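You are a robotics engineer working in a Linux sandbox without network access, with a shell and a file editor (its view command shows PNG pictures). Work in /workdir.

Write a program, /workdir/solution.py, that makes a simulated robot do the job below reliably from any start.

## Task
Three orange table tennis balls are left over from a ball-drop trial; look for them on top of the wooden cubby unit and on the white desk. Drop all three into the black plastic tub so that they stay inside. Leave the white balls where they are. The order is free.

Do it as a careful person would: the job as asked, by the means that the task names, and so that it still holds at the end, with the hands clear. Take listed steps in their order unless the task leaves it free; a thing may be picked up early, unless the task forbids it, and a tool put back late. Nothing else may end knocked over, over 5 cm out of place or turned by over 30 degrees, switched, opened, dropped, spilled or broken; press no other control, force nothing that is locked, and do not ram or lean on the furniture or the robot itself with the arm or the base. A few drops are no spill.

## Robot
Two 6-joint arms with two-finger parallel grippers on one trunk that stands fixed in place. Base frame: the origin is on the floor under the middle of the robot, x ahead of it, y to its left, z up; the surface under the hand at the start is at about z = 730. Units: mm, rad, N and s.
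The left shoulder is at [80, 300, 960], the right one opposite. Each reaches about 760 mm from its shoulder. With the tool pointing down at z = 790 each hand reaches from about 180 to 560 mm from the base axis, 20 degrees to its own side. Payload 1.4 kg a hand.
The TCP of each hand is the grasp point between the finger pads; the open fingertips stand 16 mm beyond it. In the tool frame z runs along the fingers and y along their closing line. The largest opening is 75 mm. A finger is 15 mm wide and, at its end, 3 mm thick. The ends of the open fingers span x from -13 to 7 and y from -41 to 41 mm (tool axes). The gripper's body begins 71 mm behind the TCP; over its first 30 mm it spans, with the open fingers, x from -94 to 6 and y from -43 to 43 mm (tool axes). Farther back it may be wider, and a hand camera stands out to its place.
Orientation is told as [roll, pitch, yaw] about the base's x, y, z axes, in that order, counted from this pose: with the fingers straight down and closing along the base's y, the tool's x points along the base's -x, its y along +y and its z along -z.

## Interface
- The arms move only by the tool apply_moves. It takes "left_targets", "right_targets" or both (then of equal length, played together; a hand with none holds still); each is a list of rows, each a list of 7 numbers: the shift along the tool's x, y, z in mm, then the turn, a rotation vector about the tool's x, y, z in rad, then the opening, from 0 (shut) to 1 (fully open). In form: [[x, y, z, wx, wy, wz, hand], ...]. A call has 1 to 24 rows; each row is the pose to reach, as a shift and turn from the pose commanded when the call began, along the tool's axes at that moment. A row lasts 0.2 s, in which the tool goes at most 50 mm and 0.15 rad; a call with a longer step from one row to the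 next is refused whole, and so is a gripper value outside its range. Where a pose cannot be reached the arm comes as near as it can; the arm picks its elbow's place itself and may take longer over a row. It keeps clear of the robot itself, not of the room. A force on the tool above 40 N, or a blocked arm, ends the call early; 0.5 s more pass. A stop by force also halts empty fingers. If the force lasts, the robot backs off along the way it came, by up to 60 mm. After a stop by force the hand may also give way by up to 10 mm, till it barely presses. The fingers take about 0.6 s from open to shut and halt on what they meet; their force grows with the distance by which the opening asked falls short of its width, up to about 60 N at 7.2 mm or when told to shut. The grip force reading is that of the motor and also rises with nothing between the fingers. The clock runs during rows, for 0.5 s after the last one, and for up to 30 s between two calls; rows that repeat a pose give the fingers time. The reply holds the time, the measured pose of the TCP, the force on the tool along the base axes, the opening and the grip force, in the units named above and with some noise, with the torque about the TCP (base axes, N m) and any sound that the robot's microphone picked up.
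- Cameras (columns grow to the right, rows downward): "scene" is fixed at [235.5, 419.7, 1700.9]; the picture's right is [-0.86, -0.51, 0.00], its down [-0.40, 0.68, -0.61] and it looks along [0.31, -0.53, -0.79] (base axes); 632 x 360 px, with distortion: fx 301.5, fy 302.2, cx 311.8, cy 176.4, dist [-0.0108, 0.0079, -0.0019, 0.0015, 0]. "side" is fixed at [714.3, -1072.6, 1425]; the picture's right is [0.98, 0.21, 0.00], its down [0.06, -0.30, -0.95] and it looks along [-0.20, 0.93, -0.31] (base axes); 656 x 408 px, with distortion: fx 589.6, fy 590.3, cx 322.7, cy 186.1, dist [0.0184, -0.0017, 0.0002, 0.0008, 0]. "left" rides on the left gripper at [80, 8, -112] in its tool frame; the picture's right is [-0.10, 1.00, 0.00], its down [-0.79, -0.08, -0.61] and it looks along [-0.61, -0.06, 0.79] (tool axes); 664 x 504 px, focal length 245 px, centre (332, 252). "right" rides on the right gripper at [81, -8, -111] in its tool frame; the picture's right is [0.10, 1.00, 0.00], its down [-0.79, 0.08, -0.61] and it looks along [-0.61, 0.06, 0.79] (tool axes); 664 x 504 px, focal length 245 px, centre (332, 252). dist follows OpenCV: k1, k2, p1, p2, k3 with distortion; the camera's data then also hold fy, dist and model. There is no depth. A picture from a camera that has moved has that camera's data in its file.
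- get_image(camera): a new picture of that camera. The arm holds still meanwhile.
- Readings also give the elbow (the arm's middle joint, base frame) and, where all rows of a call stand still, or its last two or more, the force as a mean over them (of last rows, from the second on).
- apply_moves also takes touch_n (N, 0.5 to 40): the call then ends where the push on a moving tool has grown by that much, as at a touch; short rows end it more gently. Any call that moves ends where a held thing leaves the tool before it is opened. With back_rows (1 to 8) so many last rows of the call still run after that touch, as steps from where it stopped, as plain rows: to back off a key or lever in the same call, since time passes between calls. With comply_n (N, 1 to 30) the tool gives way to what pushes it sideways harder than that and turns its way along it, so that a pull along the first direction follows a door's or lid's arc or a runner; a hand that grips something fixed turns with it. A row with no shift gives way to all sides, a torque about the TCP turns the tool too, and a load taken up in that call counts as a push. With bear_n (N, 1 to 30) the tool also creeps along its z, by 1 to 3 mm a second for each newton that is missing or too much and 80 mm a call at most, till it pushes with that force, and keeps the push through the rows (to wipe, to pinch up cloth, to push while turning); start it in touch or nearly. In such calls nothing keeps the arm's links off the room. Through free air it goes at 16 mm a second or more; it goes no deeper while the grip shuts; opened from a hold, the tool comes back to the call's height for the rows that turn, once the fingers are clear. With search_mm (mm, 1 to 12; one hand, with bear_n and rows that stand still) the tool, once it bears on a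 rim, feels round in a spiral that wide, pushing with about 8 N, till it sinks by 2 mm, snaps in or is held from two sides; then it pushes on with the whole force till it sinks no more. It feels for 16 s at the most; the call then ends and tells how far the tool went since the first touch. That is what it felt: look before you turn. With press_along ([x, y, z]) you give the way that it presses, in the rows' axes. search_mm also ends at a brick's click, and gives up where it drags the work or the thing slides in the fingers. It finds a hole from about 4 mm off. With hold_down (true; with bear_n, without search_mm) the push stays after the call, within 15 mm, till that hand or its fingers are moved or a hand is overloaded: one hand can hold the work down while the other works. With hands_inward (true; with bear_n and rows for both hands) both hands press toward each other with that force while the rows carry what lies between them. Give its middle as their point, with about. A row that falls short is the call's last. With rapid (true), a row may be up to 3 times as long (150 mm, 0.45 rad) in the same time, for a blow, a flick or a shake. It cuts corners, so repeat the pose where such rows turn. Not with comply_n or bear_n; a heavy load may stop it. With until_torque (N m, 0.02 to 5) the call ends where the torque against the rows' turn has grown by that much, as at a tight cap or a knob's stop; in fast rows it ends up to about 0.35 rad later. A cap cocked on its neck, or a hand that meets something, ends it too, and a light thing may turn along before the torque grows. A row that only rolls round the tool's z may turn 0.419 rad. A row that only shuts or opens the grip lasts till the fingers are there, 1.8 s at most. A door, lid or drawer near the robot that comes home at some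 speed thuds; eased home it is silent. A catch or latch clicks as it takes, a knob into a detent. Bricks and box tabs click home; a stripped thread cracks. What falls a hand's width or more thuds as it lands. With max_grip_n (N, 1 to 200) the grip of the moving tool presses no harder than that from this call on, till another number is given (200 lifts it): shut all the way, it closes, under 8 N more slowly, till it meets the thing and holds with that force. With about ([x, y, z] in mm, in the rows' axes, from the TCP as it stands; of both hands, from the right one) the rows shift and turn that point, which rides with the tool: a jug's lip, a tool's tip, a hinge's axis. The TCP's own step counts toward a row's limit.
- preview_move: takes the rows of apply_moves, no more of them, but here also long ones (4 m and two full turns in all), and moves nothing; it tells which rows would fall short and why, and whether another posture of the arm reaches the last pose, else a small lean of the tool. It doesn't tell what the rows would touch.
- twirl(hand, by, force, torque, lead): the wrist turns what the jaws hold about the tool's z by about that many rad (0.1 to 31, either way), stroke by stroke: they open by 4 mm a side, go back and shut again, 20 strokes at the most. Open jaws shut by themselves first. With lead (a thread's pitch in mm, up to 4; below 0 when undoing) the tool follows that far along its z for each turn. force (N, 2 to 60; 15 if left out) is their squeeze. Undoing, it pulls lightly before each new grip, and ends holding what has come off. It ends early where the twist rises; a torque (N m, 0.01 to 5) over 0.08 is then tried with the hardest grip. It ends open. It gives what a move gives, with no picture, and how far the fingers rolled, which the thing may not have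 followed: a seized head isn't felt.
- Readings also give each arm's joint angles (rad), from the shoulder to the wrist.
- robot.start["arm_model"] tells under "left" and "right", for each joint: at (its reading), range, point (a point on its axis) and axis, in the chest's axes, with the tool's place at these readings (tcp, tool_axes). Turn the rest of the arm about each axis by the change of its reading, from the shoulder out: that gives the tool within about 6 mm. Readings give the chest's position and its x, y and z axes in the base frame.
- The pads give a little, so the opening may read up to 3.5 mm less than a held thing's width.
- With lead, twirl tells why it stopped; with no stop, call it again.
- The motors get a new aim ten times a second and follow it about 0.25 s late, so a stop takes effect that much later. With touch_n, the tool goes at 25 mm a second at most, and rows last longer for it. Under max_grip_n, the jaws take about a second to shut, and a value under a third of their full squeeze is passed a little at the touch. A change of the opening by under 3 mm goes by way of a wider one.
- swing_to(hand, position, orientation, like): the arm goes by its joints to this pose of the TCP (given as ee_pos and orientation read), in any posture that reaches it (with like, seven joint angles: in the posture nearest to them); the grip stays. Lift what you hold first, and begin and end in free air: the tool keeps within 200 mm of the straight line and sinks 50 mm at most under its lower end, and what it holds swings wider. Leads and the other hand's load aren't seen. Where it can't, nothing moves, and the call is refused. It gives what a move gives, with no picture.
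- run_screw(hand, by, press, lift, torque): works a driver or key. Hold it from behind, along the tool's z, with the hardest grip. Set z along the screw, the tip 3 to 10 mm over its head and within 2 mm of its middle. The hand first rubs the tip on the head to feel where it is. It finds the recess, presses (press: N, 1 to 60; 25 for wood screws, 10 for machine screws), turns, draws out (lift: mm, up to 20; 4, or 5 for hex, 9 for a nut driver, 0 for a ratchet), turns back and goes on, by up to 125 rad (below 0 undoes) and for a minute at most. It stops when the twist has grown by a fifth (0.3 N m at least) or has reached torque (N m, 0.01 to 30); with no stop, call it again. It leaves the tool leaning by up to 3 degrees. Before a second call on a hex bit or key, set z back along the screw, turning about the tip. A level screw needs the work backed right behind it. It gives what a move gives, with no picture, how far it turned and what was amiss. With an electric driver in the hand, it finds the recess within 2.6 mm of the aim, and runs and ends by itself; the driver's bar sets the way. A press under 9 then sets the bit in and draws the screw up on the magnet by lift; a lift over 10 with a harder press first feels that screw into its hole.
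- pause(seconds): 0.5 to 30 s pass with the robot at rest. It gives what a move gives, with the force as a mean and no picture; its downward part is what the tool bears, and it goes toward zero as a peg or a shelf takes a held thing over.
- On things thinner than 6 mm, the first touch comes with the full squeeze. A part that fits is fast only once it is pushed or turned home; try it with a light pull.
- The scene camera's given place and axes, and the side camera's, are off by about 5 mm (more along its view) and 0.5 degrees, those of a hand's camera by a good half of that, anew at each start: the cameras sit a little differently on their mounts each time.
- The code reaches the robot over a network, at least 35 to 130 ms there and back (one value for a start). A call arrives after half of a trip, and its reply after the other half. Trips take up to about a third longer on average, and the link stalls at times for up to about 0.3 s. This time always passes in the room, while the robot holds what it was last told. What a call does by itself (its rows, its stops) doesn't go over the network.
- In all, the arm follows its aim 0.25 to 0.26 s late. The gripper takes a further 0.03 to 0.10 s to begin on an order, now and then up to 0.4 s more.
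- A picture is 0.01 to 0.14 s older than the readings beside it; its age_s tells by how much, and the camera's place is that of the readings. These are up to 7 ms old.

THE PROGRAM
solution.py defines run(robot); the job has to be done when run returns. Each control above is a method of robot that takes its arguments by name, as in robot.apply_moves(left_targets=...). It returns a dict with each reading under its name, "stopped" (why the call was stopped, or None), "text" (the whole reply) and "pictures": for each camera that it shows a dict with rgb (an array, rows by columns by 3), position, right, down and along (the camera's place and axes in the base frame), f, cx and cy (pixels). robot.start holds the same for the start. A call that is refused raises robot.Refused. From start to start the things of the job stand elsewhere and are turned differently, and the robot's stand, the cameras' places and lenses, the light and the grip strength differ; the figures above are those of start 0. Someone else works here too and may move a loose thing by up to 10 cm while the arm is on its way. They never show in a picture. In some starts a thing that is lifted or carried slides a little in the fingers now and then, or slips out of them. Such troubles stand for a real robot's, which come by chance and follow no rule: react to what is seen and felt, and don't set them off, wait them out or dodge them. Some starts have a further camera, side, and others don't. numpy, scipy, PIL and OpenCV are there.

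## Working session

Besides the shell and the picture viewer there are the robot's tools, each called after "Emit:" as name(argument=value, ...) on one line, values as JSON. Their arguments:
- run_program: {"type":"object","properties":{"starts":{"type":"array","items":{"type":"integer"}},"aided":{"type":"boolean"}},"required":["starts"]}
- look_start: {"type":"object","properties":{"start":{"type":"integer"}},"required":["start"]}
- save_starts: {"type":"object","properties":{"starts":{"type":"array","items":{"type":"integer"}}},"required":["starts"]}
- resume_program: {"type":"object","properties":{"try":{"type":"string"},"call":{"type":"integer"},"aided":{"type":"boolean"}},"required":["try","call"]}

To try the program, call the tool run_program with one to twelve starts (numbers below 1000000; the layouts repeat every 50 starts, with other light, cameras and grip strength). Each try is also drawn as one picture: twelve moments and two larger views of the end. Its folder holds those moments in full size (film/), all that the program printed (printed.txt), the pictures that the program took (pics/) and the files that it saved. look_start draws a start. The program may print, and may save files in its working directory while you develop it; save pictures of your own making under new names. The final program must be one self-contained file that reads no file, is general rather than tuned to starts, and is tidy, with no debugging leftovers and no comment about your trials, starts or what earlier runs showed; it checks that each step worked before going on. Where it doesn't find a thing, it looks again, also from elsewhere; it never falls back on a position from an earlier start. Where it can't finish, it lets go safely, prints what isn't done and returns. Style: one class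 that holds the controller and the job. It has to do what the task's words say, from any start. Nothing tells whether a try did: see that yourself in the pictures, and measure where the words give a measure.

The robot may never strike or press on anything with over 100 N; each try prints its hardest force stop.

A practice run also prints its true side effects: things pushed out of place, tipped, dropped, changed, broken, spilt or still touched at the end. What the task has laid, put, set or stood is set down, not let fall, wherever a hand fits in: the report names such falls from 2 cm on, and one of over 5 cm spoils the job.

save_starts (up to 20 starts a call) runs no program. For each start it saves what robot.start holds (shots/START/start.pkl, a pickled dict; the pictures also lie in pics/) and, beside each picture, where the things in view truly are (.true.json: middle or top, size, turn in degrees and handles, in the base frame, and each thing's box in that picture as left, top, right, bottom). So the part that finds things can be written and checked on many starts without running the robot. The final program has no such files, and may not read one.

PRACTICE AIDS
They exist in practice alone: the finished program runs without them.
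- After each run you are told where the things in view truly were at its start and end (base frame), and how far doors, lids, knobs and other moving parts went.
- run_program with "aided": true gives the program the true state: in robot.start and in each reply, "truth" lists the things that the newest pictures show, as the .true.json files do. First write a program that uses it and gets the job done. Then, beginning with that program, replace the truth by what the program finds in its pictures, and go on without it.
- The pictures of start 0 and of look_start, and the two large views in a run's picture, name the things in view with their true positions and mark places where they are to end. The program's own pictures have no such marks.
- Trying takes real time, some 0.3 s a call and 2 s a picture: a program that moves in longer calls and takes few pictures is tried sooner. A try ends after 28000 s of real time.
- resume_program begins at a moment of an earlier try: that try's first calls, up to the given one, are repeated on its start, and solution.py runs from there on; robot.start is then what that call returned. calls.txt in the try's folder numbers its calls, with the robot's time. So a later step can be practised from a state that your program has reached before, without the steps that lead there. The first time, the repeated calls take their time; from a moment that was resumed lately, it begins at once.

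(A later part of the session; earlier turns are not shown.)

```bash
cd /workdir && sed -n 520,960p solution.py
```

```text
            one, other = (balls[i] for i in pair)
            if any(a is b for a, _ in one.seen for b, _ in other.seen):
                return np.inf
            between = one.place - other.place
            return between @ np.linalg.solve(np.linalg.inv(one.weight) + np.linalg.inv(other.weight), between)

        while len(balls) > 1:
            pair = min(itertools.combinations(range(len(balls)), 2), key=gap)
            if gap(pair) > 16:
                break
            other, one = balls.pop(pair[1]), balls[pair[0]]
            weight = one.weight + other.weight
            one.place = np.linalg.solve(weight, one.weight @ one.place + other.weight @ other.place)
            one.weight, one.seen = weight, one.seen + other.seen
        return sorted(balls, key=lambda ball: -len(ball.seen))

    def align(self, views, balls):
        """Shift each view, and its camera, so that it sees these balls where they are taken to be."""
        for view in views:
            misses = [np.cross(ray, np.cross(ball.place - view.origin, ray))
                      for ball in balls for other, ray in ball.seen if other is view]
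            if misses:
                view.origin = view.origin + np.mean(misses, 0)
                self.shift[view.camera] += np.mean(misses, 0)

    # ----------------------------------------------------------------- furniture

    def without_robot(self, view, image):
        """The image with NaN where an arm or a ball may be in the way."""
        hidden = view.robot.astype(np.uint8)
        for ball in self.balls + [view.origin + distance * ray for ray, distance in view.sightings]:
            depth = (ball - view.origin) @ view.axes[2]
            if depth > 2 * BALL_RADIUS:
                radius = 1.2 * BALL_RADIUS * view.focal[0] * np.linalg.norm(ball - view.origin) / depth ** 2
                cv2.circle(hidden, tuple(map(int, self.project(view, ball))), int(radius) + 1, 1, -1)
        image = image.astype(np.float32)
        image[hidden > 0] = np.nan
        return image

    def find_cubby(self, views, balls):
        """The top on which these balls lie: out from them, the first edges that all views agree on."""
        colours = [self.without_robot(view, view.lab) for view in views]
        steps = np.arange(-9, 660, 3.0)

        def first_edge(middle, outward, across, band):
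            points = middle + steps[:, None, None] * outward + np.linspace(*band, 15)[:, None] * across
            total, count = np.zeros(len(steps) - 4), np.zeros(len(steps) - 4)
            for view, lab in zip(views, colours):
                strip = np.ma.masked_invalid(self.sample(lab, self.project(view, points)))
                change = strip[4:] - strip[:-4]
                valid = change[..., 0].count(1) >= 6
                change = np.linalg.norm(np.ma.median(change, axis=1).filled(0) * [0.6, 1, 1], axis=1)
                total, count = total + valid * change / (change + 5), count + valid
            strength = total / (count + 0.3)
            rising = np.flatnonzero((strength > 0.42) & (steps[2:-2] > ((balls - middle) @ outward).max()))
            if not len(rising):
                return steps[-1], 0.0
            peak = rising[0] + strength[rising[0]:rising[0] + 5].argmax()
            return steps[peak + 2], strength[peak]

        def outline(middle, axes, bands=((-50, 50), (-50, 50))):
            edges = np.array([[first_edge(middle, sign * axes[i], axes[1 - i], bands[1 - i]) for i in (0, 1)]
                              for sign in (-1, 1)])
            score = edges[..., 1].sum() * (edges[..., 0].sum(0).min() > 150)
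            return SimpleNamespace(middle=middle, axes=axes, low=-edges[0, :, 0], high=edges[1, :, 0], score=score)

        middle = np.mean(balls, 0) - BALL_RADIUS * UP
        options = [outline(middle + seed @ self.room_axes, self.room_axes)
                   for seed in grid([-50, 0, 50], [-50, 0, 50], [0])]
        if max(option.score for option in options) < 1.8:
            options += [outline(middle, turn("z", yaw) @ self.room_axes) for yaw in np.radians(np.arange(-44, 46, 4))]
        cubby = max(options, key=lambda option: option.score)
        inward = np.append(np.clip(0, cubby.low + 120, cubby.high - 120), 0) @ cubby.axes
        wider = outline(cubby.middle + inward, cubby.axes, ((-110, 110), (-110, 110)))
        cubby = wider if wider.score > cubby.score - 0.2 else cubby
        return cubby if cubby.score > 1.0 else None

    def darkness(self, view):
        """1 where the view is as black as the tub's inside, 0 where it is bright, NaN where hidden."""
        bright = np.percentile(view.lab[..., 0], 85)
        value = view.lab[..., 0] + np.maximum(np.linalg.norm(view.lab[..., 1:], axis=-1) - 5, 0)
        return self.without_robot(view, np.clip(np.log(0.75 / (value / bright + 0.08)) / 2, 0, 1))

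    def tub_contrast(self, views, darkness, centre, yaw):
        """How well a tub with its rim's middle at this place matches a dark mouth in the views."""
        half = TUB_MOUTH - TUB_CORNER
        angle = np.linspace(0, 2 * np.pi, 64, endpoint=False)
        circle = np.stack([np.cos(angle), np.sin(angle)], 1)
        ring = TUB_MOUTH * circle / np.abs(circle).max(1, keepdims=True)
        core = np.clip(ring, -half, half)
        points = centre + np.c_[core + TUB_CORNER * unit(ring - core), 0 * angle] @ turn("z", yaw).T
        total = 0.0
        for view, dark in zip(views, darkness):
            depth = (points - view.origin) @ view.axes[2]
            if depth.min() < 30 or view.origin[2] < centre[2] + 20:
                continue
            rim = self.project(view, points)
            tangent = np.roll(rim, 1, 0) - np.roll(rim, -1, 0)
            normal = np.stack([tangent[:, 1], -tangent[:, 0]], 1) / (np.linalg.norm(tangent, axis=1)[:, None] + 1e-6)
            offsets = np.array([2, 5, 10, -2, -5, -10])[:, None] * view.focal[0] / depth
            values = self.sample(dark, rim + offsets[..., None] * normal)
            total += np.nansum(values[3:] - values[:3]) / (3 * len(rim))
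        return total / len(views)

    def fit_tub(self, views, darkness, centre, yaw, free_height):
        """Climb from a guess to the tub pose that matches best."""
        def score(x):
            return self.tub_contrast(views, darkness, x[:3], x[3] / 100)

        best = np.append(centre, 100 * yaw)
        top = score(best)
        moves = grid([-1, 0, 1], [-1, 0, 1], [-1, 0, 1] if free_height else [0], [0])
        moves = np.vstack([moves, [0, 0, 0, -1], [0, 0, 0, 1]])
        for step in (12, 6, 3, 1.5):
            for _ in range(15):
                value, index = max((score(best + step * move), i) for i, move in enumerate(moves))
                if value <= top:
                    break
                top, best = value, best + step * moves[index]
        return SimpleNamespace(centre=best[:3], yaw=best[3] / 100, score=top)

    def find_tub(self, views):
        """Sweep down for places that are black in every view, and fit the tub's mouth there."""
        darkness = [self.darkness(view) for view in views]
        xs, ys = np.arange(200, 1000, 12.0), np.arange(-650, 650, 12.0)
        guesses = []
        for z in np.arange(1150, DESK_Z + TUB_DEPTH - 20, -12.0):
            points = grid(xs, ys, [z])
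            seen = np.array([self.sample(dark, self.project(view, points)) for view, dark in zip(views, darkness)])
            solid = np.nan_to_num(seen, nan=1.0).min(0) * (np.isfinite(seen).sum(0) >= 2)
            fill = ndimage.uniform_filter(solid.reshape(len(xs), len(ys)), 9).ravel()
            centre = points[fill > 0.85 * fill.max() - 1e-6]
            centre = centre[np.linalg.norm(centre - points[fill.argmax()], axis=1) < 120].mean(0)
            guesses.append(max((self.tub_contrast(views, darkness, centre, yaw), yaw, tuple(centre))
                               for yaw in np.radians(np.arange(0, 180, 15))))
        tub = max((self.fit_tub(views, darkness, centre, yaw, True) for _, yaw, centre in sorted(guesses)[-3:]),
                  key=lambda fit: fit.score)
        return tub if tub.score > 0.12 else None

    def desk_pixels(self, view, floor):
        """Where a view shows the bare white desk."""
        colours = self.sample(self.without_robot(view, view.lab), self.project(view, floor))
        colours = colours[(colours[:, 0] > 45) & (np.linalg.norm(colours[:, 1:], axis=1) < 25)]
        if len(colours) < 50:
            return np.zeros(view.robot.shape, np.float32)
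        white, lab = np.median(colours, 0), cv2.GaussianBlur(view.lab, (0, 0), 0.8)
        bare = (lab[..., 0] > 0.55 * white[0]) & (np.linalg.norm(lab[..., 1:] - white[1:], axis=-1) < 10)
        bare &= ~view.robot & (np.hypot(*np.gradient(lab[..., 0])) < 1.6)
        labels = ndimage.label(ndimage.binary_erosion(bare, iterations=3))[0]
        on_floor = self.sample(labels.astype(np.float32), np.rint(self.project(view, floor)))
        area = np.bincount(np.nan_to_num(on_floor).astype(int), minlength=labels.max() + 1) * GRID_STEP ** 2
        wide = (area[labels] > 150 ** 2) & (labels > 0)
        return ndimage.binary_dilation(wide, iterations=4).astype(np.float32)

    def map_clutter(self, views):
        """Distances to what stands on the desk: a place is free if some view sees the desk through it."""
        points = GRID_START + GRID_STEP * grid(*map(np.arange, GRID_SHAPE)).reshape(GRID_SHAPE + (3,))
        floor = points[:, :, 0]
        votes = sum(self.sample(self.desk_pixels(view, floor.reshape(-1, 3)), self.project(view, points)) > 0.5
                    for view in views)
        desk = np.zeros(GRID_SHAPE[:2], np.uint8)
        labels, count = ndimage.label(ndimage.binary_opening(votes[..., 0] > 0, iterations=2))
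        if count:
            widest = labels == np.bincount(labels.ravel())[1:].argmax() + 1
            cv2.fillConvexPoly(desk, cv2.convexHull(cv2.findNonZero(widest.astype(np.uint8))), 1)
        solid = ~np.logical_or.accumulate((votes > 0) | (points[..., 2] > DESK_Z + CLUTTER_HEIGHT), axis=2)
        solid &= (ndimage.binary_erosion(desk, iterations=2) & solid[..., 1])[..., None]
        for ball in self.balls:
            solid[np.linalg.norm(floor - ball, axis=-1) < 2.2 * BALL_RADIUS] = False
        solid |= np.roll(solid, 1, axis=2)
        self.clutter = GRID_STEP * (ndimage.distance_transform_edt(~solid) - ndimage.distance_transform_edt(solid))

    # ------------------------------------------------------------------ planning

    def in_tub_axes(self, points):
        return (points - self.tub.centre) @ turn("z", self.tub.yaw)

    def beyond_rim(self, points):
        """How far points lie outside the tub's rim, seen from above."""
        return box_distance(np.abs(self.in_tub_axes(points)[..., :2]) - TUB_RIM + TUB_CORNER) - TUB_CORNER

    def furniture_distance(self, points):
        """Distances from points to the desk, the cubby unit, the tub and the things on the desk."""
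        gaps = [points[..., 2] - DESK_Z, box_distance(np.maximum(STAND[0] - points, points - STAND[1]))]
        if self.cubby:
            local = (points - self.cubby.middle) @ self.cubby.axes.T
            sides = np.maximum(self.cubby.low - local[..., :2], local[..., :2] - self.cubby.high)
            sticking_out = np.clip((-local[..., 2:] - 70) / 3, 0, 15)
            gaps.append(box_distance(np.concatenate([sides - sticking_out, local[..., 2:]], -1)))
        if self.tub:
            outside = self.beyond_rim(points)
            wall = np.maximum(outside, -outside - TUB_WALL)
            gaps.append(box_distance(np.stack([wall, points[..., 2] - self.tub.centre[2]], -1)))
        if self.clutter is not None:
            cells = (points - GRID_START) / GRID_STEP
            inside = np.clip(cells, 0, np.array(GRID_SHAPE) - 1)
            gaps.append(ndimage.map_coordinates(self.clutter, np.moveaxis(inside, -1, 0), order=1)
                        + GRID_STEP * (np.linalg.norm(cells - inside, axis=-1) - 0.5))
        return np.min(gaps, 0)

    def risk(self, hand, postures, opening, held=None, target=None, slack=0.0):
        """For each posture: near 0 with room all round, 1 where the arm touches something."""
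        centres, radii, doubts = self.body(hand, postures, opening, held)
        arm = self.linkage(OTHER[hand], self.posture_now(OTHER[hand]))
        spheres = [(ball, BALL_RADIUS + 3) for ball in self.balls if ball is not target]
        spheres += [(arm.tcp - 70 * arm.axes[:, 2], 110), (arm.pivot, 80)]
        gaps = np.min([self.furniture_distance(centres)]
                      + [np.linalg.norm(centres - middle, axis=-1) - radius for middle, radius in spheres], 0)
        return np.exp(np.minimum((radii - gaps) / (doubts + slack), 6)).max(-1)

    def reach_cost(self, hand, tcp, axes):
        """Postures for these poses, and a cost that grows toward the arm's limits."""
        postures, spare = self.solve(hand, tcp, axes)
        cost = 0.5 * np.exp(-np.maximum(spare, 0) / 3) + 0.15 * postures[..., 4] ** 2 + 0.04 * postures[..., 5] ** 2
        return postures, np.where(spare > 0, cost, np.inf)

    def attitudes_toward(self, hand, place, headings, tilts, rolls):
        """Tool axes for all these angles (degrees), the headings counted from the arm's line to a place."""
        x, y = (place - self.hub[hand])[:2]
        heading, tilt, roll = np.radians(grid(headings, tilts, rolls)).T
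        return self.attitude(np.arctan2(y, x) + heading, tilt, roll)

    def camera_at(self, hand, tcp, axes):
        """The place of the hand's camera, and its right, down and along as rows."""
        place, camera_axes = self.camera_mount(hand)
        return tcp + axes @ place, camera_axes @ np.swapaxes(axes, -1, -2)

    def in_picture(self, hand, tcp, axes, points):
        """For each pose and point: whether it lies in the hand camera's picture, clear of the hand."""
        lens, camera_axes = self.camera_at(hand, tcp, axes)
        toward = points - lens[..., None, :]
        right, down, along = np.moveaxis(toward @ np.swapaxes(camera_axes, -1, -2), -1, 0)
        inside = (np.abs(right) < 1.3 * along) & (np.abs(down) < 0.98 * along)
        behind_hand = (down > -0.15 * along) & (np.abs(right) < 0.9 * along) & (along > 175)
        return inside & ~behind_hand

    def holds(self, hand, ball, offset, opening, price):
        """The ways to have the fingers round a ball with one grip, the cheapest first."""
        axes = self.attitudes_toward(hand, ball, np.arange(-40, 41, 5), np.arange(-10, 87, 2), np.arange(-90, 91, 6))
        axes = axes[np.abs(axes[:, 2, 1]) < 0.65]
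        postures, cost = self.reach_cost(hand, ball - axes @ offset, axes)
        lens_low = self.camera_at(hand, ball - axes @ offset, axes)[0][:, 2] < ball[2] - BALL_RADIUS
        cost += price + 0.6 * axes[:, 2, 1] ** 2 + 0.1 * (1 + axes[:, 2, 2]) + 0.2 * lens_low
        waiting = []
        for batch in np.array_split(np.argsort(cost), len(cost) // 300):
            while waiting and waiting[0][0] < min(cost[batch[0]], MOST_COST):
                total, risk, i = heapq.heappop(waiting)
                yield SimpleNamespace(hand=hand, ball=ball, axes=axes[i], offset=np.array(offset, float),
                                      opening=opening, cost=total, risk=risk, back=None, width=None)
            if cost[batch[0]] > MOST_COST:
                return
            risks = self.risk(hand, postures[batch], opening, target=ball)
            waiting += zip(cost[batch] + risks, risks, batch)
            heapq.heapify(waiting)

    def add_approach(self, grasp):
        """Give a hold its safest way in, from where the ball is seen; None if there is no such way."""
        hand, ball, axes = grasp.hand, grasp.ball, grasp.axes
        options = []
        for lean in (0.0, 0.6, 1.5, 4.0):
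            back = unit(axes @ ((UP @ axes) * [lean, 0, lean] - [0, 0, 1]))
            path = ball - axes @ grasp.offset + np.linspace(0.15, 1, 8)[:, None] * STANDOFF * back
            postures, strain = self.reach_cost(hand, path, axes)
            if back[2] > 0.5 and np.isfinite(strain).all() and all(
                    self.sees_ball(hand, path[-1] - sag * UP, axes, ball) for sag in (0, SAG)):
                cost = 0.5 * self.risk(hand, postures, grasp.opening, target=ball).max() + 0.01 * lean
                cost += self.risk(hand, postures[-1], grasp.opening, target=ball, slack=7)
                options.append((cost + max(strain[-1] - strain[0], 0), back))
        if not options:
            return None
        cost, grasp.back = min(options, key=lambda option: option[0])
        grasp.cost += cost
        return grasp

    def plan_grasp(self, hand, ball):
        """The safest way for this hand to take a ball, or None."""
        holds = heapq.merge(*(self.holds(hand, ball, *grip) for grip in GRIPS), key=lambda hold: hold.cost)
        grasps = filter(None, map(self.add_approach, itertools.islice(holds, 500)))
        return min(itertools.islice(grasps, 20), key=lambda grasp: grasp.cost, default=None)

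    def sees_ball(self, hand, tcp, axes, ball):
        poles = ball + np.outer([-0.8, 0.8], BALL_RADIUS * UP)
        way = np.linspace(self.camera_at(hand, tcp, axes)[0], poles[0], 25)[:-3]
        return self.in_picture(hand, tcp, axes, poles).all() and self.furniture_distance(way).min() > 0

    def plan_release(self, hand, offset):
        """Where this hand can let a ball go well inside the tub's rim and too low to bounce out."""
        spots = grid([-60, -48, -32, -16, 0, 16, 32, 48, 60], [-24, -12, 0, 12, 24], [-30, -15, 0, 12, 24, 36])
        places = self.tub.centre + spots @ turn("z", self.tub.yaw).T
        room = -self.beyond_rim(places) - TUB_WALL - BALL_RADIUS
        price = np.exp(-room / 9) + np.exp((spots[:, 2] - 36) / 14)
        axes = self.attitudes_toward(hand, self.tub.centre, np.arange(-30, 31, 10), np.arange(10, 87, 4),
                                     np.arange(-60, 61, 20))
        best = SimpleNamespace(cost=MOST_COST)
        for index in np.argsort(price):
            tcp = places[index] - axes @ offset
            postures, cost = self.reach_cost(hand, tcp, axes)
            cost += price[index] + 0.8 * axes[:, 2, 1] ** 2
            few = np.flatnonzero(cost < best.cost)
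            if not len(few):
                continue
            cost[few] += self.risk(hand, postures[few], RELEASE_OPENING, slack=3)
            for i, lean in itertools.product(few[np.argsort(cost[few])[:3]], (0.0, 0.5, 1.0)):
                back = unit(UP - lean * axes[i, :, 2] * [1, 1, 0])
                way, spare = self.solve(hand, tcp[i] + np.linspace(0.2, 1, 6)[:, None] * STANDOFF * back, axes[i])
                if cost[i] < best.cost and spare.min() > 0:
                    total = cost[i] + self.risk(hand, way, RELEASE_OPENING, offset, slack=1).max()
                    if total < best.cost:
                        best = SimpleNamespace(tcp=tcp[i], axes=axes[i], back=back, cost=total)
        return best if best.cost < MOST_COST else None

    def plan_peek(self, hand):
        """A safe posture from which the hand's camera sees most of the tub's floor, or None."""
        middle = self.tub.centre
        floor = middle + grid(np.linspace(-66, 66, 7), [-32, 0, 32], [24 - TUB_DEPTH]) @ turn("z", self.tub.yaw).T
        outward = unit((middle - self.hub[hand]) * [1, 1, 0])
        axes = self.attitudes_toward(hand, middle, [-25, 0, 25], np.arange(20, 81, 6), np.arange(-90, 91, 30))
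        places = middle + grid(np.arange(-120, 91, 15), [-60, -30, 0, 30, 60], np.arange(50, 201, 30)) @ np.array(
            [outward, np.cross(UP, outward), UP])
        tcp, axes = np.repeat(places, len(axes), 0), np.tile(axes, (len(places), 1, 1))
        postures, cost = self.reach_cost(hand, tcp, axes)
        tcp, axes, postures, cost = (part[cost < 0.5] for part in (tcp, axes, postures, cost))
        if not len(cost):
            return None
        lens = self.camera_at(hand, tcp, axes)[0][:, None]
        crossing = floor + (lens - floor) * (TUB_DEPTH - 24) / (lens - floor)[..., 2:]
        seen = self.in_picture(hand, tcp, axes, floor) & (lens[..., 2] > middle[2] + 40)
        cost = 0.2 * cost - (seen * np.clip((-self.beyond_rim(crossing) - 2) / 20, 0, 1)).mean(1)
        few = np.argsort(cost)[:400]
        risk = self.risk(hand, postures[few], FULL_OPENING, slack=8)
        best = np.argmin(cost[few] + risk + 9 * (risk > 0.15))
        return postures[few[best]] if risk[best] <= 0.15 else None

    def strides(self, hand, way):
        """About how far the hand and its camera go from each posture to the next."""
        arm = self.linkage(hand, way)
        turned = Rotation.from_matrix(np.swapaxes(arm.axes[:-1], 1, 2) @ arm.axes[1:]).magnitude()
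        return np.maximum(np.linalg.norm(np.diff(arm.tcp, axis=0), axis=1), 280 * turned)

    def travel_length(self, hand, start, goal):
        return 6 * self.strides(hand, np.linspace(start, goal, 7)).max()

    def plan_route(self, hand, goal):
        """Postures that lead to a goal with room all the way, or None."""
        start, held = self.posture_now(hand), self.held[hand]
        opening = self.opening[hand] if held is None else 2 * BALL_RADIUS
        nodes = [start, goal]
        for end in (start, goal):
            tcp, axes = self.pose_at(hand, end)
            inward = unit((self.hub[hand] - tcp) * [1, 1, 0])
            for step in (60 * UP, 60 * UP + 60 * inward, 90 * inward, 150 * UP + 60 * inward):
                posture, spare = self.solve(hand, tcp + step, axes)
                nodes += [posture] if spare > 0 else []
            for distance, height, tilt in ((230, 960, 0.2), (250, 1100, 0.4), (330, 1180, 0.8), (450, 1200, 1.0)):
                nodes.append(self.polar(hand, distance, end[0], height, tilt))
        risks = self.risk(hand, np.array(nodes), opening, held, slack=6)
        allowed = np.append(np.maximum(1.25 * risks[:2], 0.25), np.full(len(nodes) - 2, 0.25))

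        queue, done = [(0.0, True, [0])], set()
        while queue:
            cost, checked, route = heapq.heappop(queue)
            last = route[-1]
            if last in done:
                continue
            if not checked:
                ends = nodes[route[-2]], nodes[last]
                way = np.linspace(*ends, int(self.travel_length(hand, *ends) / 10) + 2)
                risk = self.risk(hand, way, opening, held, slack=6)
                if risk.max() <= allowed[route[-2:]].max():
                    heapq.heappush(queue, (cost + 300 * (risk ** 1.5).sum(), True, route))
            elif last == 1:
                return [nodes[i] for i in route[1:]]
            else:
                done.add(last)
                for i in set(range(len(nodes))) - done:
                    length = self.travel_length(hand, nodes[last], nodes[i])
                    heapq.heappush(queue, (cost + 60 + length, False, route + [i]))
        return None

    # -------------------------------------------------------------------- motion

    def send(self, rows):
        """Play rows; a stop, or a ball gone from the fingers, is a setback."""
        targets = {hand + "_targets": np.asarray(part, float).tolist() for hand, part in rows.items()}
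        try:
            self.reading = self.robot.apply_moves(**targets, max_grip_n=GRIP_FORCE)
        except self.robot.Refused as refusal:
            raise Setback(f"a move was refused: {refusal}") from refusal
        for hand in rows:
            if self.held[hand] is not None and abs(self.reading[hand + "_width"] - 2 * BALL_RADIUS + 2) > 8:
                self.held[hand] = None
                raise Setback(f"the {hand} hand holds no ball")
        if self.reading["stopped"]:
            raise Setback(f"a move was stopped: {self.reading['stopped']}")

    def take_up_play(self, hand, step):
        """What to add to a change of posture for the big joints that turn back in it."""
        turns, before = np.array([step[0], step[1], step[2] - step[1]]), self.sliding[hand]
        self.sliding[hand] = np.where(np.abs(turns) > 0.008, np.sign(turns), before)
        return (self.sliding[hand] - before) @ JOINT_PLAY

    def rows_needed(self, hand, way, pace):
        """Rows for each step of a way, at up to pace mm a row.

        The links settle only slowly against the motors. They have the farther to go
        the straighter the elbow is and the more the wrist turns.
        """
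        offset = 6 + 240 * np.linalg.norm(self.twist[hand][:2, 2])
        give = offset / (self.upper_arm * np.sin((way[:, 1] - way[:, 2]) / 2))
        wrist_turn = np.linalg.norm(np.diff(np.c_[way[:, 3] - way[:, 2], way[:, 4:]], axis=0), axis=1)
        settling = (np.abs(np.diff(give)) + give[1:] * wrist_turn) / SETTLING_PER_ROW
        return np.maximum(self.strides(hand, way) / pace, settling) + 1e-6

    def timing(self, goals, pace):
        """The rows that a move takes, and the share of its way that is done at any share of its time."""
        marks = np.linspace(0, 1, 41)
        needs = [self.rows_needed(hand, np.linspace(self.posture_now(hand), goal, len(marks)), pace)
                 for hand, goal in goals.items()]
        effort = np.append(0, np.max(needs, 0).cumsum())
        return int(1.3 * effort[-1]) + 1, lambda phase: np.interp(phase * effort[-1], effort, marks)

    def move(self, goals, pace=12.0):
        """Take hands to postures along straight lines in joint space, in as many calls as it takes."""
        starts = {hand: self.posture_now(hand) for hand in goals}
        count, share_at = self.timing(goals, pace)
        for share in share_at(np.linspace(0, 1, count // MOST_ROWS + 2)[1:]):
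            self.move_in_one_call({hand: starts[hand] + share * (goals[hand] - starts[hand]) for hand in goals}, pace)

    def move_in_one_call(self, goals, pace):
        count, share_at = self.timing(goals, pace)
        phase = np.append(np.linspace(0, 1, min(count, MOST_ROWS) + 1)[1:], 1.0)
        share = share_at(phase - 0.3 * np.sin(2 * np.pi * phase) / (2 * np.pi))[:, None]
        rows = {}
        for hand, goal in goals.items():
            (tcp, axes), start = self.pose_read(hand), self.posture_now(hand)
            arm = self.linkage(hand, start + share * (goal - start) + self.take_up_play(hand, goal - start))
            grip = 0.0 if self.held[hand] is not None else self.opening[hand] / FULL_OPENING
            rows[hand] = np.c_[(arm.tcp - tcp) @ axes, Rotation.from_matrix(axes.T @ arm.axes).as_rotvec(),
                               np.full(len(share), grip)]
        self.send(rows)
        for hand, goal in goals.items():
```

```bash
cd /workdir && sed -n 960,1330p solution.py
```

```text
        for hand, goal in goals.items():
            if np.linalg.norm(self.pose_now(hand)[0] - self.pose_at(hand, goal)[0]) > 35:
                raise Setback(f"the {hand} hand did not get where it was sent")

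    def move_to(self, hand, tcp, axes):
        self.move({hand: self.solve(hand, tcp, axes)[0]})

    def move_by(self, hand, step):
        tcp, axes = self.pose_now(hand)
        self.move_to(hand, tcp + step, axes)

    def work_grip(self, hand, opening):
        """Open the fingers to this width, or with 0 shut them on a ball."""
        if opening:
            self.held[hand], self.opening[hand] = None, opening
        self.send({hand: [[0, 0, 0, 0, 0, 0, opening / FULL_OPENING]] * 3})

    def travel(self, hand, goal):
        route = self.plan_route(hand, goal)
        if route is None:
            raise Setback(f"the {hand} hand has no free way")
        for posture in route:
            self.move({hand: posture}, 30.0 if self.held[hand] is None else 24.0)

    def travel_to(self, hand, tcp, axes):
        """Travel to a pose. Far from where it was measured, the hand's shift is taken to be its usual one."""
        if np.linalg.norm(tcp - self.pose_now(hand)[0]) > 150:
            self.usual_shift[hand] = (self.usual_shift[hand] + self.shift[hand]) / 2
            self.shift[hand] = self.usual_shift[hand].copy()
        self.travel(hand, self.solve(hand, tcp, axes)[0])

    def trim(self, hand, offset, target, tolerance):
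        """Bring a point of the tool in line with a target by the wrist, whose joints stick least.

        Returns where the target then lies from that point, in the tool's axes.
        """
        def miss_at(tcp, axes):
            return ((target - tcp)[..., None, :] @ axes)[..., 0, :] - offset

        for _ in range(4):
            miss, posture = miss_at(*self.pose_now(hand)), self.posture_now(hand)
            if np.linalg.norm(miss[:2]) < tolerance:
                break
            nudged = miss_at(*self.pose_at(hand, posture + 0.01 * np.eye(6)[3:5]))
            slope = (nudged - miss_at(*self.pose_at(hand, posture)))[:, :2].T / 0.01
            posture[3:5] -= np.clip(np.linalg.solve(slope, miss[:2]), -0.03, 0.03)
            self.move({hand: posture})
        return miss_at(*self.pose_now(hand))

    # ------------------------------------------------------------ looking around

    def lookout(self, hand, distance, inward, height, tilt):
        return self.polar(hand, distance, -SIDE[hand] * np.radians(inward), height, np.radians(tilt))

    def park(self, hand, place=LOOKOUTS[0][1]):
        self.travel(hand, self.lookout(hand, *place))
        self.shift[hand] = self.lookout_shift[hand].copy()

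    def seen_in_tub(self, view, ray, distance):
        """Whether a sighting goes through the tub's mouth and ends below it."""
        to_rim = (self.tub.centre[2] - view.origin[2]) / min(ray[2], -1e-6)
        return 0 < to_rim < distance and self.beyond_rim(view.origin + to_rim * ray) < 0

    def begin(self):
        """Learn how the room lies, and draw both hands straight back from whatever is before them."""
        pictures = self.robot.start["pictures"]
        views = [self.make_view(camera, pictures[camera]) for camera in self.fixed_cameras]
        self.find_room_axes(views)
        self.desk_views = views + [self.make_view(hand, pictures[hand]) for hand in HANDS if hand in pictures]
        distance, _, height, tilt = DRAWN_BACK
        self.move({hand: self.polar(hand, distance, self.posture_now(hand)[0], height, np.radians(tilt))
                   for hand in HANDS}, 30.0)

    def survey(self, lookouts):
        """Look from a low and a high place with both hands, and find the balls and the tub anew."""
        self.opening = {hand: FULL_OPENING for hand in HANDS}
        views = []
        for place in lookouts:
            if self.clutter is None:
                self.move({hand: self.lookout(hand, *place) for hand in HANDS}, 30.0)
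            else:
                for hand in HANDS:
                    self.park(hand, place)
            views += [self.look(hand) for hand in HANDS]
        low, high = views[:2], views[2:] + [self.look(camera) for camera in self.fixed_cameras]

        balls = [ball for ball in self.locate_balls(high + low) if len(ball.seen) > 1
                 or ball.seen[0][0].camera in HANDS and self.rests_level(ball.place)]
        self.align(high, [ball for ball in balls if ball.place[2] > DESK_Z + 250])
        self.lookout_shift = {hand: self.shift[hand].copy() for hand in HANDS}
        self.balls = [ball.place for ball in balls]
        for ball in self.balls:
            if abs(ball[2] - BALL_RADIUS - DESK_Z) < 25:
                ball[2] = DESK_Z + BALL_RADIUS
        tub = self.find_tub(high)
        if tub is None:
            raise Setback("the tub is not seen")
        self.tub = tub
        self.balls = [ball.place for ball in balls if not any(
            self.seen_in_tub(view, ray, np.linalg.norm(ball.place - view.origin)) for view, ray in ball.seen)]
        on_top = [ball for ball in self.balls if ball[2] > DESK_Z + 150]
        if self.cubby is None and on_top:
            self.cubby = self.find_cubby(high, np.array(on_top))
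        if self.cubby is None:
            raise Setback("the cubby unit is not seen")
        if self.clutter is None:
            self.map_clutter(self.desk_views + low + high)
        self.dropped = min(self.dropped, max(BALL_COUNT - len(self.balls), 0))

    def rests_level(self, place):
        """Whether a ball at this place would lie on the desk or on the cubby unit."""
        levels = [DESK_Z] + ([self.cubby.middle[2]] if self.cubby else [])
        return any(abs(place[2] - BALL_RADIUS - level) < 30 for level in levels)

    def count_in_tub(self, hand):
        """Look into the tub and count the balls on its floor."""
        posture = self.plan_peek(hand)
        if posture is not None:
            self.opening[hand] = FULL_OPENING
            self.travel(hand, posture)
            view, count = self.look(hand), 0
            for ray, distance in view.sightings:
                if self.seen_in_tub(view, ray, distance):
                    to_floor = (self.tub.centre[2] - TUB_DEPTH + 24 - view.origin[2]) / ray[2]
                    mirrored = self.beyond_rim(view.origin + to_floor * ray) > -BALL_RADIUS
                    count += not mirrored and 0.8 < distance / to_floor < 1.4
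            self.counted = max(self.counted, min(count, self.lifted))
        self.park(hand)

    # ------------------------------------------------------------------- picking

    def best_grasp(self):
        """The easiest grasp by a hand that also reaches the tub; what failed before counts against it."""
        options = []
        for hand in HANDS if self.balls else ():
            release = self.plan_release(hand, np.array(GRIPS[1][0], float))
            for ball in self.balls if release else ():
                failed = sum(1 + (other == hand) for other, place in self.failures
                             if np.linalg.norm(place - ball) < 15)
                grasp = self.plan_grasp(hand, ball) if failed < 6 else None
                if grasp:
                    options.append((grasp.cost + 0.5 * release.cost + 0.5 * failed, grasp))
        return min(options, key=lambda option: option[0])[1] if options else None

    @staticmethod
    def grasp_pose(grasp, standoff):
        return grasp.ball - grasp.axes @ grasp.offset + standoff * grasp.back, grasp.axes

    def sight_ball(self, hand, ball, allowed):
        """Correct the hand's place by the ball as its camera sees it. False if the ball has moved."""
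        view = self.look(hand)
        others = [other for other in self.balls if other is not ball]
        places = [view.origin + distance * ray for ray, distance in view.sightings]
        misses = [ball - place for place in places if np.linalg.norm((ball - place) * [1, 1, 5]) < 150
                  and all(np.linalg.norm(place - other) > 25 for other in others)]
        if not misses:
            raise Setback("a ball is not where it was")
        miss = min(misses, key=np.linalg.norm)
        if np.linalg.norm(miss[:2]) > allowed:
            ball[:2] -= miss[:2]
            return False
        self.shift[hand] += miss
        return True

    def get_ready(self, grasp):
        """Go to where the approach begins and see the ball from there; plan anew as often as needed."""
        hand, ball = grasp.hand, grasp.ball
        for _ in range(4):
            self.opening[hand] = grasp.opening
            self.travel_to(hand, *self.grasp_pose(grasp, STANDOFF))
            if self.sight_ball(hand, ball, 18):
                posture, spare = self.solve(hand, *self.grasp_pose(grasp, 0))
                if spare > 0 and self.risk(hand, posture, grasp.opening, target=ball) < grasp.risk + 0.2:
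                    return grasp
            grasp = self.plan_grasp(hand, ball)
            if grasp is None:
                break
        raise Setback(f"the {hand} hand finds no way to a ball")

    def close_in(self, grasp):
        """Bring the open fingers round the ball by sight. False if the ball has moved meanwhile."""
        hand, ball = grasp.hand, grasp.ball

        def still_there(allowed):
            return not self.sees_ball(hand, *self.pose_now(hand), ball) or self.sight_ball(hand, ball, allowed)

        for standoff, allowed in ((0.65 * STANDOFF, 10), (0.35 * STANDOFF, 8), (2, 6)):
            tcp, axes = self.grasp_pose(grasp, standoff)
            self.move_to(hand, tcp + 2 * UP, axes)
            if not still_there(allowed):
                return False
        miss = self.trim(hand, grasp.offset, ball, 1.2)
        for _ in range(3):
            if miss[2] < 3 - 0.15 * grasp.offset[2]:
                break
            self.move_by(hand, miss[2] * self.pose_now(hand)[1][:, 2])
            miss = self.trim(hand, grasp.offset, ball, 1.2)
        if np.abs(miss[:2]).max() > 5 or grasp.offset[2] + miss[2] > 13:
            raise Setback(f"the {hand} hand does not get round a ball")
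        return still_there(6)

    def pick(self, grasp):
        """Take a ball, lift it and see that it is held well; if it is not, set it down and take it anew."""
        hand, ball = grasp.hand, grasp.ball
        self.failures.append((hand, ball.copy()))
        for tries_left in (2, 1, 0):
            grasp = self.get_ready(grasp)
            try:
                if self.close_in(grasp):
                    self.balls = [other for other in self.balls if other is not ball]
                    self.held[hand], self.last_grasp = grasp.offset, grasp
                    self.work_grip(hand, 0)
                    grasp.width = self.reading[hand + "_width"]
                    self.lifted += 1
            finally:
                self.back_off(grasp)
            if self.held[hand] is not None:
                self.check_hold(hand)
                if self.holds_well(grasp) or not tries_left:
                    self.failures.pop()
                    return
                self.put_back(hand)
            grasp = self.plan_grasp(hand, ball)
            if grasp is None:
                break
        raise Setback(f"the {hand} hand could not take a ball")

    def back_off(self, grasp):
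        """Leave a ball's place the way the hand came; empty fingers open first."""
        hand = grasp.hand
        if self.held[hand] is None and self.reading[hand + "_width"] < grasp.opening - 5:
            self.work_grip(hand, grasp.opening)
        left = (self.grasp_pose(grasp, STANDOFF)[0] - self.pose_now(hand)[0]) @ grasp.back
        self.move_by(hand, 4 * UP + np.clip(left, 0, STANDOFF) * grasp.back)

    def check_hold(self, hand):
        """See where the ball sits between the fingers."""
        view, (tcp, axes) = self.look(hand), self.pose_now(hand)
        if view.in_hand is not None:
            self.held[hand] = (view.in_hand - tcp) @ axes * [1, 0, 1]
        return view

    def holds_well(self, grasp):
        """Whether the ball still sits on the pads, not out at their edges where the fingers close past it."""
        return ((self.held[grasp.hand] < [10, np.inf, 17]).all()
                and self.reading[grasp.hand + "_width"] > grasp.width - 1.2)

    def put_back(self, hand):
        """Set the held ball down where it was taken from."""
        grasp = self.last_grasp
        grasp.offset = self.held[hand]
        self.travel_to(hand, *self.grasp_pose(grasp, STANDOFF))
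        for standoff in (0.4 * STANDOFF, 0):
            self.move_to(hand, *self.grasp_pose(grasp, standoff))
        self.work_grip(hand, grasp.opening)
        self.balls.append(grasp.ball)
        self.back_off(grasp)

    # ---------------------------------------------------------------- delivering

    def watch_tub(self, cameras):
        """See from these cameras that the tub has not been moved since it was found."""
        views = [self.look(camera) for camera in cameras]
        darkness = [self.darkness(view) for view in views]
        moved = max(grid(np.arange(-104, 105, 8), np.arange(-104, 105, 8), [0]),
                    key=lambda step: self.tub_contrast(views, darkness, self.tub.centre + step, self.tub.yaw))
        if np.linalg.norm(moved) > 15:
            raise Setback("the tub is not seen where it was")

    def sight_tub(self, hand, view):
        """Correct the hand's place by the tub's mouth, if its camera is high enough to see into it."""
        darkness, ray = [self.darkness(view)], unit(self.tub.centre - view.origin)
        fits = [self.fit_tub([view], darkness, self.tub.centre, self.tub.yaw, free) for free in (False, True)]
        misses = [self.tub.centre - fit.centre for fit in fits if fit.score > 0.15]
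        sideways = [miss - (miss @ ray) * ray for miss in sorted(misses, key=np.linalg.norm)]
        if sideways and np.linalg.norm(sideways[0]) < 30:  # one view tells the distance poorly
            self.shift[hand] += sideways[0]
        elif view.origin[2] > self.tub.centre[2] + 40:
            raise Setback(f"the {hand} hand does not see the tub before it")

    def deliver(self, hand, just_surveyed):
        """Carry the held ball into the tub's mouth and let it go."""
        release = self.plan_release(hand, self.held[hand])
        if release is None:
            self.put_back(hand)
            raise Setback(f"the {hand} hand does not reach the tub")
        self.travel_to(hand, release.tcp + STANDOFF * release.back, release.axes)
        if not just_surveyed:
            self.watch_tub([OTHER[hand], *self.fixed_cameras])
        self.sight_tub(hand, self.check_hold(hand))
        try:
            for standoff in (0.4 * STANDOFF, 0):
                self.move_to(hand, release.tcp + standoff * release.back, release.axes)
            self.trim(hand, np.zeros(3), release.tcp, 5)
            tcp, axes = self.pose_now(hand)
            ball = tcp + axes @ self.held[hand]
            if self.beyond_rim(ball) > -TUB_WALL - BALL_RADIUS or ball[2] > self.tub.centre[2] + 50:
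                raise Setback("the ball is not over the tub's mouth")
            self.work_grip(hand, RELEASE_OPENING)
            self.dropped += 1
        finally:
            self.move_by(hand, STANDOFF * release.back)
        self.count_in_tub(hand)
        if self.counted < self.dropped:
            self.count_in_tub(OTHER[hand])

    # ----------------------------------------------------------------------- job

    def work(self):
        """Pick and deliver till all balls are in; after each setback look at the whole place again."""
        in_vain, outdated = 0, True
        for _ in range(MOST_STEPS):
            if self.counted >= BALL_COUNT or in_vain >= MOST_SETBACKS:
                return
            just_surveyed, outdated = outdated, False
            try:
                if just_surveyed:
                    self.survey(LOOKOUTS[in_vain % len(LOOKOUTS)])
                holder = next((hand for hand in HANDS if self.held[hand] is not None), None)
                grasp = None if holder else self.best_grasp()
                if holder:
                    self.deliver(holder, just_surveyed)
                elif grasp:
                    self.pick(grasp)
                elif not just_surveyed:
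                    outdated = True
                elif self.dropped >= BALL_COUNT:
                    return
                else:
                    self.count_in_tub(HANDS[in_vain % 2])
                    if self.counted < BALL_COUNT:
                        raise Setback("no ball is in sight and in reach")
                in_vain = 0
            except Setback as setback:
                print(f"Looking again: {setback}.")
                outdated, in_vain = True, in_vain + 1

    def finish(self):
        """Leave the hands empty and clear, and tell what is not done."""
        for hand in HANDS if self.clutter is not None else ():
            try:
                if self.held[hand] is not None:
                    self.put_back(hand)
                self.park(hand)
            except Setback as setback:
                print(f"Not done: the {hand} hand is not drawn back ({setback}).")
        missing = BALL_COUNT - max(self.dropped, self.counted)
        if missing > 0:
            print(f"Not done: {missing} of the {BALL_COUNT} orange balls did not get into the tub.")
        else:
            print(f"All {BALL_COUNT} orange balls are dropped into the tub; {self.counted} could be seen in it.")

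    def run(self):
        try:
            self.begin()
        except Setback as setback:
            print(f"Going on from where the hands are: {setback}.")
        self.work()
        self.finish()


def run(robot):
    BallDrop(robot).run()
```

View /workdir/runs/021_start33/pics/136_right.png

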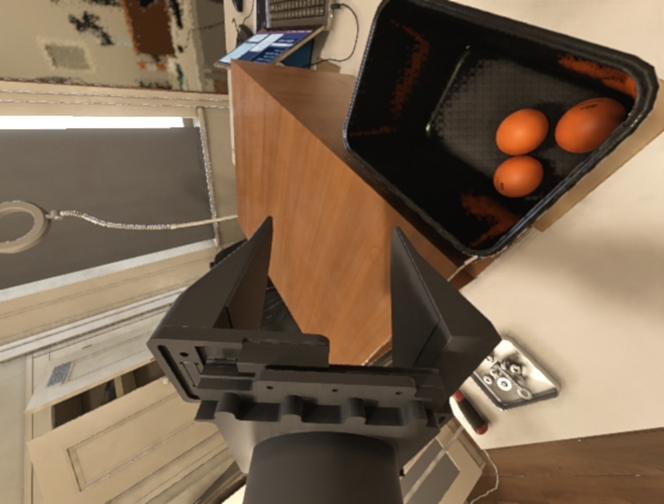

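```bash
cd /workdir && cat runs/021_start35/printed.txt; cat runs/021_start35/calls.txt | cut -c1-170 | head -150; ls runs/021_start35/pics | grep png | tr '\n' ' '
```

```text
Looking again: a ball is not where it was.
All 3 orange balls are dropped into the tub; 3 could be seen in it.
1 5.4 s apply_moves
2 7.6 s apply_moves
3 7.6 s get_image
4 8.4 s get_image
5 11.7 s apply_moves
6 11.8 s get_image
7 12.5 s get_image
8 13.1 s get_image
9 13.4 s get_image
10 31.6 s apply_moves
11 32.9 s apply_moves
12 33.0 s get_image
13 35.0 s apply_moves
14 35.0 s get_image
15 37.0 s apply_moves
16 37.1 s get_image
17 38.9 s apply_moves
18 38.9 s get_image
19 40.3 s apply_moves
20 41.2 s apply_moves
21 42.2 s apply_moves
22 43.2 s apply_moves
23 44.1 s apply_moves
24 45.1 s apply_moves
25 45.1 s get_image
26 48.3 s apply_moves
27 50.7 s apply_moves
28 50.7 s get_image
29 55.0 s apply_moves
30 57.7 s apply_moves
31 62.1 s apply_moves
32 66.2 s apply_moves
33 70.2 s apply_moves
34 70.2 s get_image
35 70.7 s get_image
36 70.9 s get_image
37 71.7 s get_image
38 77.0 s apply_moves
39 82.4 s apply_moves
40 84.1 s apply_moves
41 85.1 s apply_moves
42 86.4 s apply_moves
43 91.0 s apply_moves
44 96.1 s apply_moves
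45 97.3 s apply_moves
46 103.0 s apply_moves
47 106.6 s apply_moves
48 112.2 s apply_moves
49 116.5 s apply_moves
50 116.5 s get_image
51 120.8 s apply_moves
52 124.5 s apply_moves
53 133.5 s apply_moves
54 133.5 s get_image
55 137.5 s apply_moves
56 137.6 s get_image
57 142.9 s apply_moves
58 143.0 s get_image
59 148.2 s apply_moves
60 148.2 s get_image
61 150.0 s apply_moves
62 151.0 s apply_moves
63 152.4 s apply_moves
64 153.8 s apply_moves
65 153.8 s get_image
66 157.8 s apply_moves
67 161.7 s apply_moves
68 164.5 s apply_moves
69 168.3 s apply_moves
70 172.1 s apply_moves
71 172.1 s get_image
72 172.7 s get_image
73 175.6 s apply_moves
74 178.0 s apply_moves
75 178.1 s get_image
76 178.7 s get_image
77 179.6 s get_image
78 179.9 s get_image
79 191.9 s apply_moves
80 191.9 s get_image
81 193.8 s apply_moves
82 193.8 s get_image
83 195.9 s apply_moves
84 197.2 s apply_moves
85 198.2 s apply_moves
86 199.1 s apply_moves
87 201.9 s apply_moves
88 204.2 s apply_moves
89 204.3 s get_image
90 208.8 s apply_moves
91 208.9 s get_image
92 209.4 s get_image
93 209.7 s get_image
94 210.5 s get_image
95 212.5 s apply_moves
96 213.9 s apply_moves
97 215.2 s apply_moves
98 217.6 s apply_moves
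99 221.8 s apply_moves
100 225.8 s apply_moves
101 225.8 s get_image
102 229.5 s apply_moves
103 232.6 s apply_moves
104 236.8 s apply_moves
105 240.7 s apply_moves
106 240.8 s get_image
107 246.2 s apply_moves
108 254.2 s apply_moves
109 254.3 s get_image
110 256.6 s apply_moves
111 256.6 s get_image
112 258.5 s apply_moves
113 258.5 s get_image
114 260.4 s apply_moves
115 260.4 s get_image
116 261.8 s apply_moves
117 262.8 s apply_moves
118 262.8 s get_image
119 265.2 s apply_moves
120 267.6 s apply_moves
121 267.6 s get_image
122 272.8 s apply_moves
123 276.6 s apply_moves
124 276.6 s get_image
125 277.1 s get_image
126 277.3 s get_image
127 278.0 s get_image
128 279.9 s apply_moves
129 281.5 s apply_moves
130 282.8 s apply_moves
131 285.2 s apply_moves
132 289.6 s apply_moves
133 293.8 s apply_moves
134 293.8 s get_image
135 297.8 s apply_moves
136 301.3 s apply_moves
137 305.4 s apply_moves
138 308.9 s apply_moves
139 309.0 s get_image
140 312.7 s apply_moves
141 315.8 s apply_moves
142 316.8 s apply_moves
143 317.8 s apply_moves
000_left.png 000_right.png 000_scene.png 000_side.png 004_left.png 005_right.png 008_left.png 009_right.png 010_scene.png 011_side.png 015_right.png 017_right.png 020_right.png 022_right.png 030_right.png 034_right.png 043_left.png 044_scene.png 045_side.png 046_right.png 065_right.png 071_right.png 073_right.png 076_right.png 078_right.png 084_right.png 092_left.png 093_right.png 096_left.png 097_right.png 098_scene.png 099_side.png 102_left.png 104_left.png 112_left.png 114_right.png 115_scene.png 116_side.png 117_left.png 125_left.png 131_right.png 135_left.png 137_left.png 139_left.png 141_left.png 144_left.png 147_left.png 151_right.png 152_scene.png 153_side.png 154_left.png 162_left.png 167_right.png 
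```

```bash
cd /workdir && cat runs/021_start30/printed.txt; ls runs/021_start30/pics | grep png | tr '\n' ' '; cat devhook.py; cat mk.sh
```

```text
Looking again: the tub is not seen where it was.
Looking again: the tub is not seen where it was.
All 3 orange balls are dropped into the tub; 3 could be seen in it.
000_left.png 000_right.png 000_scene.png 000_side.png 004_left.png 005_right.png 007_left.png 008_right.png 010_scene.png 011_side.png 014_right.png 016_right.png 018_right.png 021_right.png 029_right.png 033_right.png 036_left.png 037_scene.png 038_side.png 042_left.png 043_right.png 047_left.png 048_right.png 049_scene.png 050_side.png 053_right.png 062_right.png 068_right.png 070_right.png 072_right.png 075_right.png 078_right.png 082_right.png 087_left.png 088_scene.png 089_side.png 093_left.png 094_right.png 097_left.png 098_right.png 099_scene.png 100_side.png 102_right.png 111_right.png 115_left.png 118_left.png 120_left.png 129_left.png 131_right.png 132_scene.png 133_side.png 134_left.png 142_left.png 147_right.png 

# ---- development logging (not part of the final program)
import functools as _ft, pickle as _pk, time as _tm, traceback as _tb
_LOG = open("dev.txt", "w"); _EV = []; _TRUTH = [None]
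np.set_printoptions(precision=1, suppress=True, linewidth=200)
def _p(*a): print(*a, file=_LOG, flush=True)
def _wrap(name, show):
    f = getattr(BallDrop, name)
    @_ft.wraps(f)
    def g(self, *a, **k):
        try: r = f(self, *a, **k)
        except Setback as e:
            if not getattr(e, "told", 0): e.told = 1; _p(f"{self.reading['clock']:6.1f} !! SETBACK in {name}: {e}")
            raise
        t = show(self, r, *a, **k)
        if t: _p(f"{self.reading['clock']:6.1f} {name} {t}")
        return r
    setattr(BallDrop, name, g)
def _d(q): return np.degrees(q).round().astype(int)
def _tb_():
    return [np.array(t["centre"], float) for t in (_TRUTH[0] or []) if t["name"] == "table tennis ball"]
def _mv(s, r, goals, pace=12):
    o = ""
    for h, q in goals.items():
        a = s.linkage(h, q); p, R = s.pose_read(h)
        o += f"{h[0]} {a.tcp.round()} q{_d(q)} err{p-a.tcp} {np.degrees(Rotation.from_matrix(R@a.axes.T).as_rotvec())} F{np.array(s.reading[h+'_force']).round()} w{s.reading[h+'_width']} "
    return o
_wrap("move", _mv); _wrap("move_in_one_call", lambda *a: "")
_wrap("send", lambda s, r, rows: " ".join(l for l in s.reading["text"].split("\n") if any(w in l for w in ("reach", "sound", "heard", "thud", "short")))[:200])
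_wrap("work_grip", lambda s, r, h, o, *a: f"{h[0]} {o} -> w{s.reading[h+'_width']} f{s.reading[h+'_finger_force']}")
_wrap("survey", lambda s, r, l: f"balls {[b.round() for b in s.balls]} tub {s.tub.centre} {np.degrees(s.tub.yaw):.0f} {s.tub.score:.2f} twist {[np.degrees(Rotation.from_matrix(s.twist[h]).as_rotvec()) for h in HANDS]}")
_wrap("best_grasp", lambda s, g, *a: "None" if g is None else f"{g.hand} {g.ball} q{_d(s.solve(g.hand,g.ball-g.axes@g.offset,g.axes)[0])} off{g.offset} back{g.back} cost{g.cost:.2f}")
_wrap("sight_tub", lambda s, r, h, *a: f"shift{s.shift[h]}")
def _wt(s, r, cams):
    import copy
    vs = []
    for e in _EV[-len(cams):]:
        v = SimpleNamespace(**e["view"]); v.lab = s.colours_of(np.ascontiguousarray(e["pic"]["rgb"])); v.rgb = v.lab; v.robot = s.robot_outline(v); vs.append(v)
    f = s.fit_tub(vs, [s.darkness(v) for v in vs], s.tub.centre, s.tub.yaw, False)
    return f"{f.centre - s.tub.centre} {f.score:.2f}"
_wrap("watch_tub", _wt); _wrap("put_back", lambda *a: "done")
_wrap("trim", lambda s, r, *a: f"{r}")
_wrap("get_ready", lambda s, g, *a: f"q{_d(s.solve(g.hand,*s.grasp_pose(g,0))[0])} spare{s.solve(g.hand,*s.grasp_pose(g,0))[1]:.0f} off{g.offset} cost{g.cost:.2f} risk{g.risk:.2f} mount{s.mount_choices[s.mount_votes[g.hand].argmax()]}")
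for _n in ("pick","deliver","close_in","travel"): _wrap(_n, lambda *a, **k: "")
_wrap("sight_ball", lambda s, r, h, b, al: f"{r} shift{s.shift[h]} intool{(b-s.pose_now(h)[0])@s.pose_now(h)[1]} truth-model{min([t-b for t in _tb_()] or [np.zeros(3)],key=np.linalg.norm)}")
_wrap("check_hold", lambda s, v, h: f"held {None if v.in_hand is None else (v.in_hand-s.pose_now(h)[0])@s.pose_now(h)[1]}")
_wrap("count_in_tub", lambda s, r, *a: f"= {s.counted}")
_look = BallDrop.look
def _look2(self, camera):
    r = self.robot.get_image(camera=camera); _TRUTH[0] = r.get("truth")
    v = self.make_view(camera, r["pictures"][camera])
    _EV.append(dict(cam=camera, pic=r["pictures"][camera], truth=r.get("truth"), view={k: x for k, x in v.__dict__.items() if k not in ("rgb", "lab", "vivid", "robot")},
                    read={k: x for k, x in self.reading.items() if k not in ("pictures", "text", "truth")},
                    state=_pk.loads(_pk.dumps({k: getattr(self, k) for k in ("twist", "shift", "balls", "tub", "cubby", "held", "opening", "room_axes")}))))
    _p(f"       look#{len(_EV)-1} {camera} {len(v.sightings)}")
    return v
BallDrop.look = _look2
def run(robot):
    j = BallDrop(robot)
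    try: j.run()
    except Exception: _p(_tb.format_exc()); print(_tb.format_exc()[-400:])
    _pk.dump(dict(ev=_EV, start=robot.start, clutter=j.clutter), open("ev.pkl", "wb"))
#!/bin/sh
cd /workdir; cat src/[0-9]_*.py > solution.py; [ "$1" = dev ] && cat devhook.py >> solution.py; python -c "import ast;ast.parse(open('solution.py').read())"; wc -l solution.py
```

```bash
cd /workdir && python -c "
import cv2,numpy as np
d='runs/021_start35/pics/'
ims=[cv2.imread(d+n) for n in ['065_right.png','071_right.png','073_right.png','076_right.png','078_right.png','084_right.png']]
cv2.imwrite('/tmp/m35.png',np.vstack([np.hstack(ims[:3]),np.hstack(ims[3:])]))
d='runs/021_start30/pics/'
ims=[cv2.resize(cv2.imread(d+n),(664,420)) for n in ['036_left.png','037_scene.png','038_side.png','087_left.png','088_scene.png','089_side.png']]
cv2.imwrite('/tmp/m30.png',np.vstack([np.hstack(ims[:3]),np.hstack(ims[3:])]))
"
```

```text
(no output)
```

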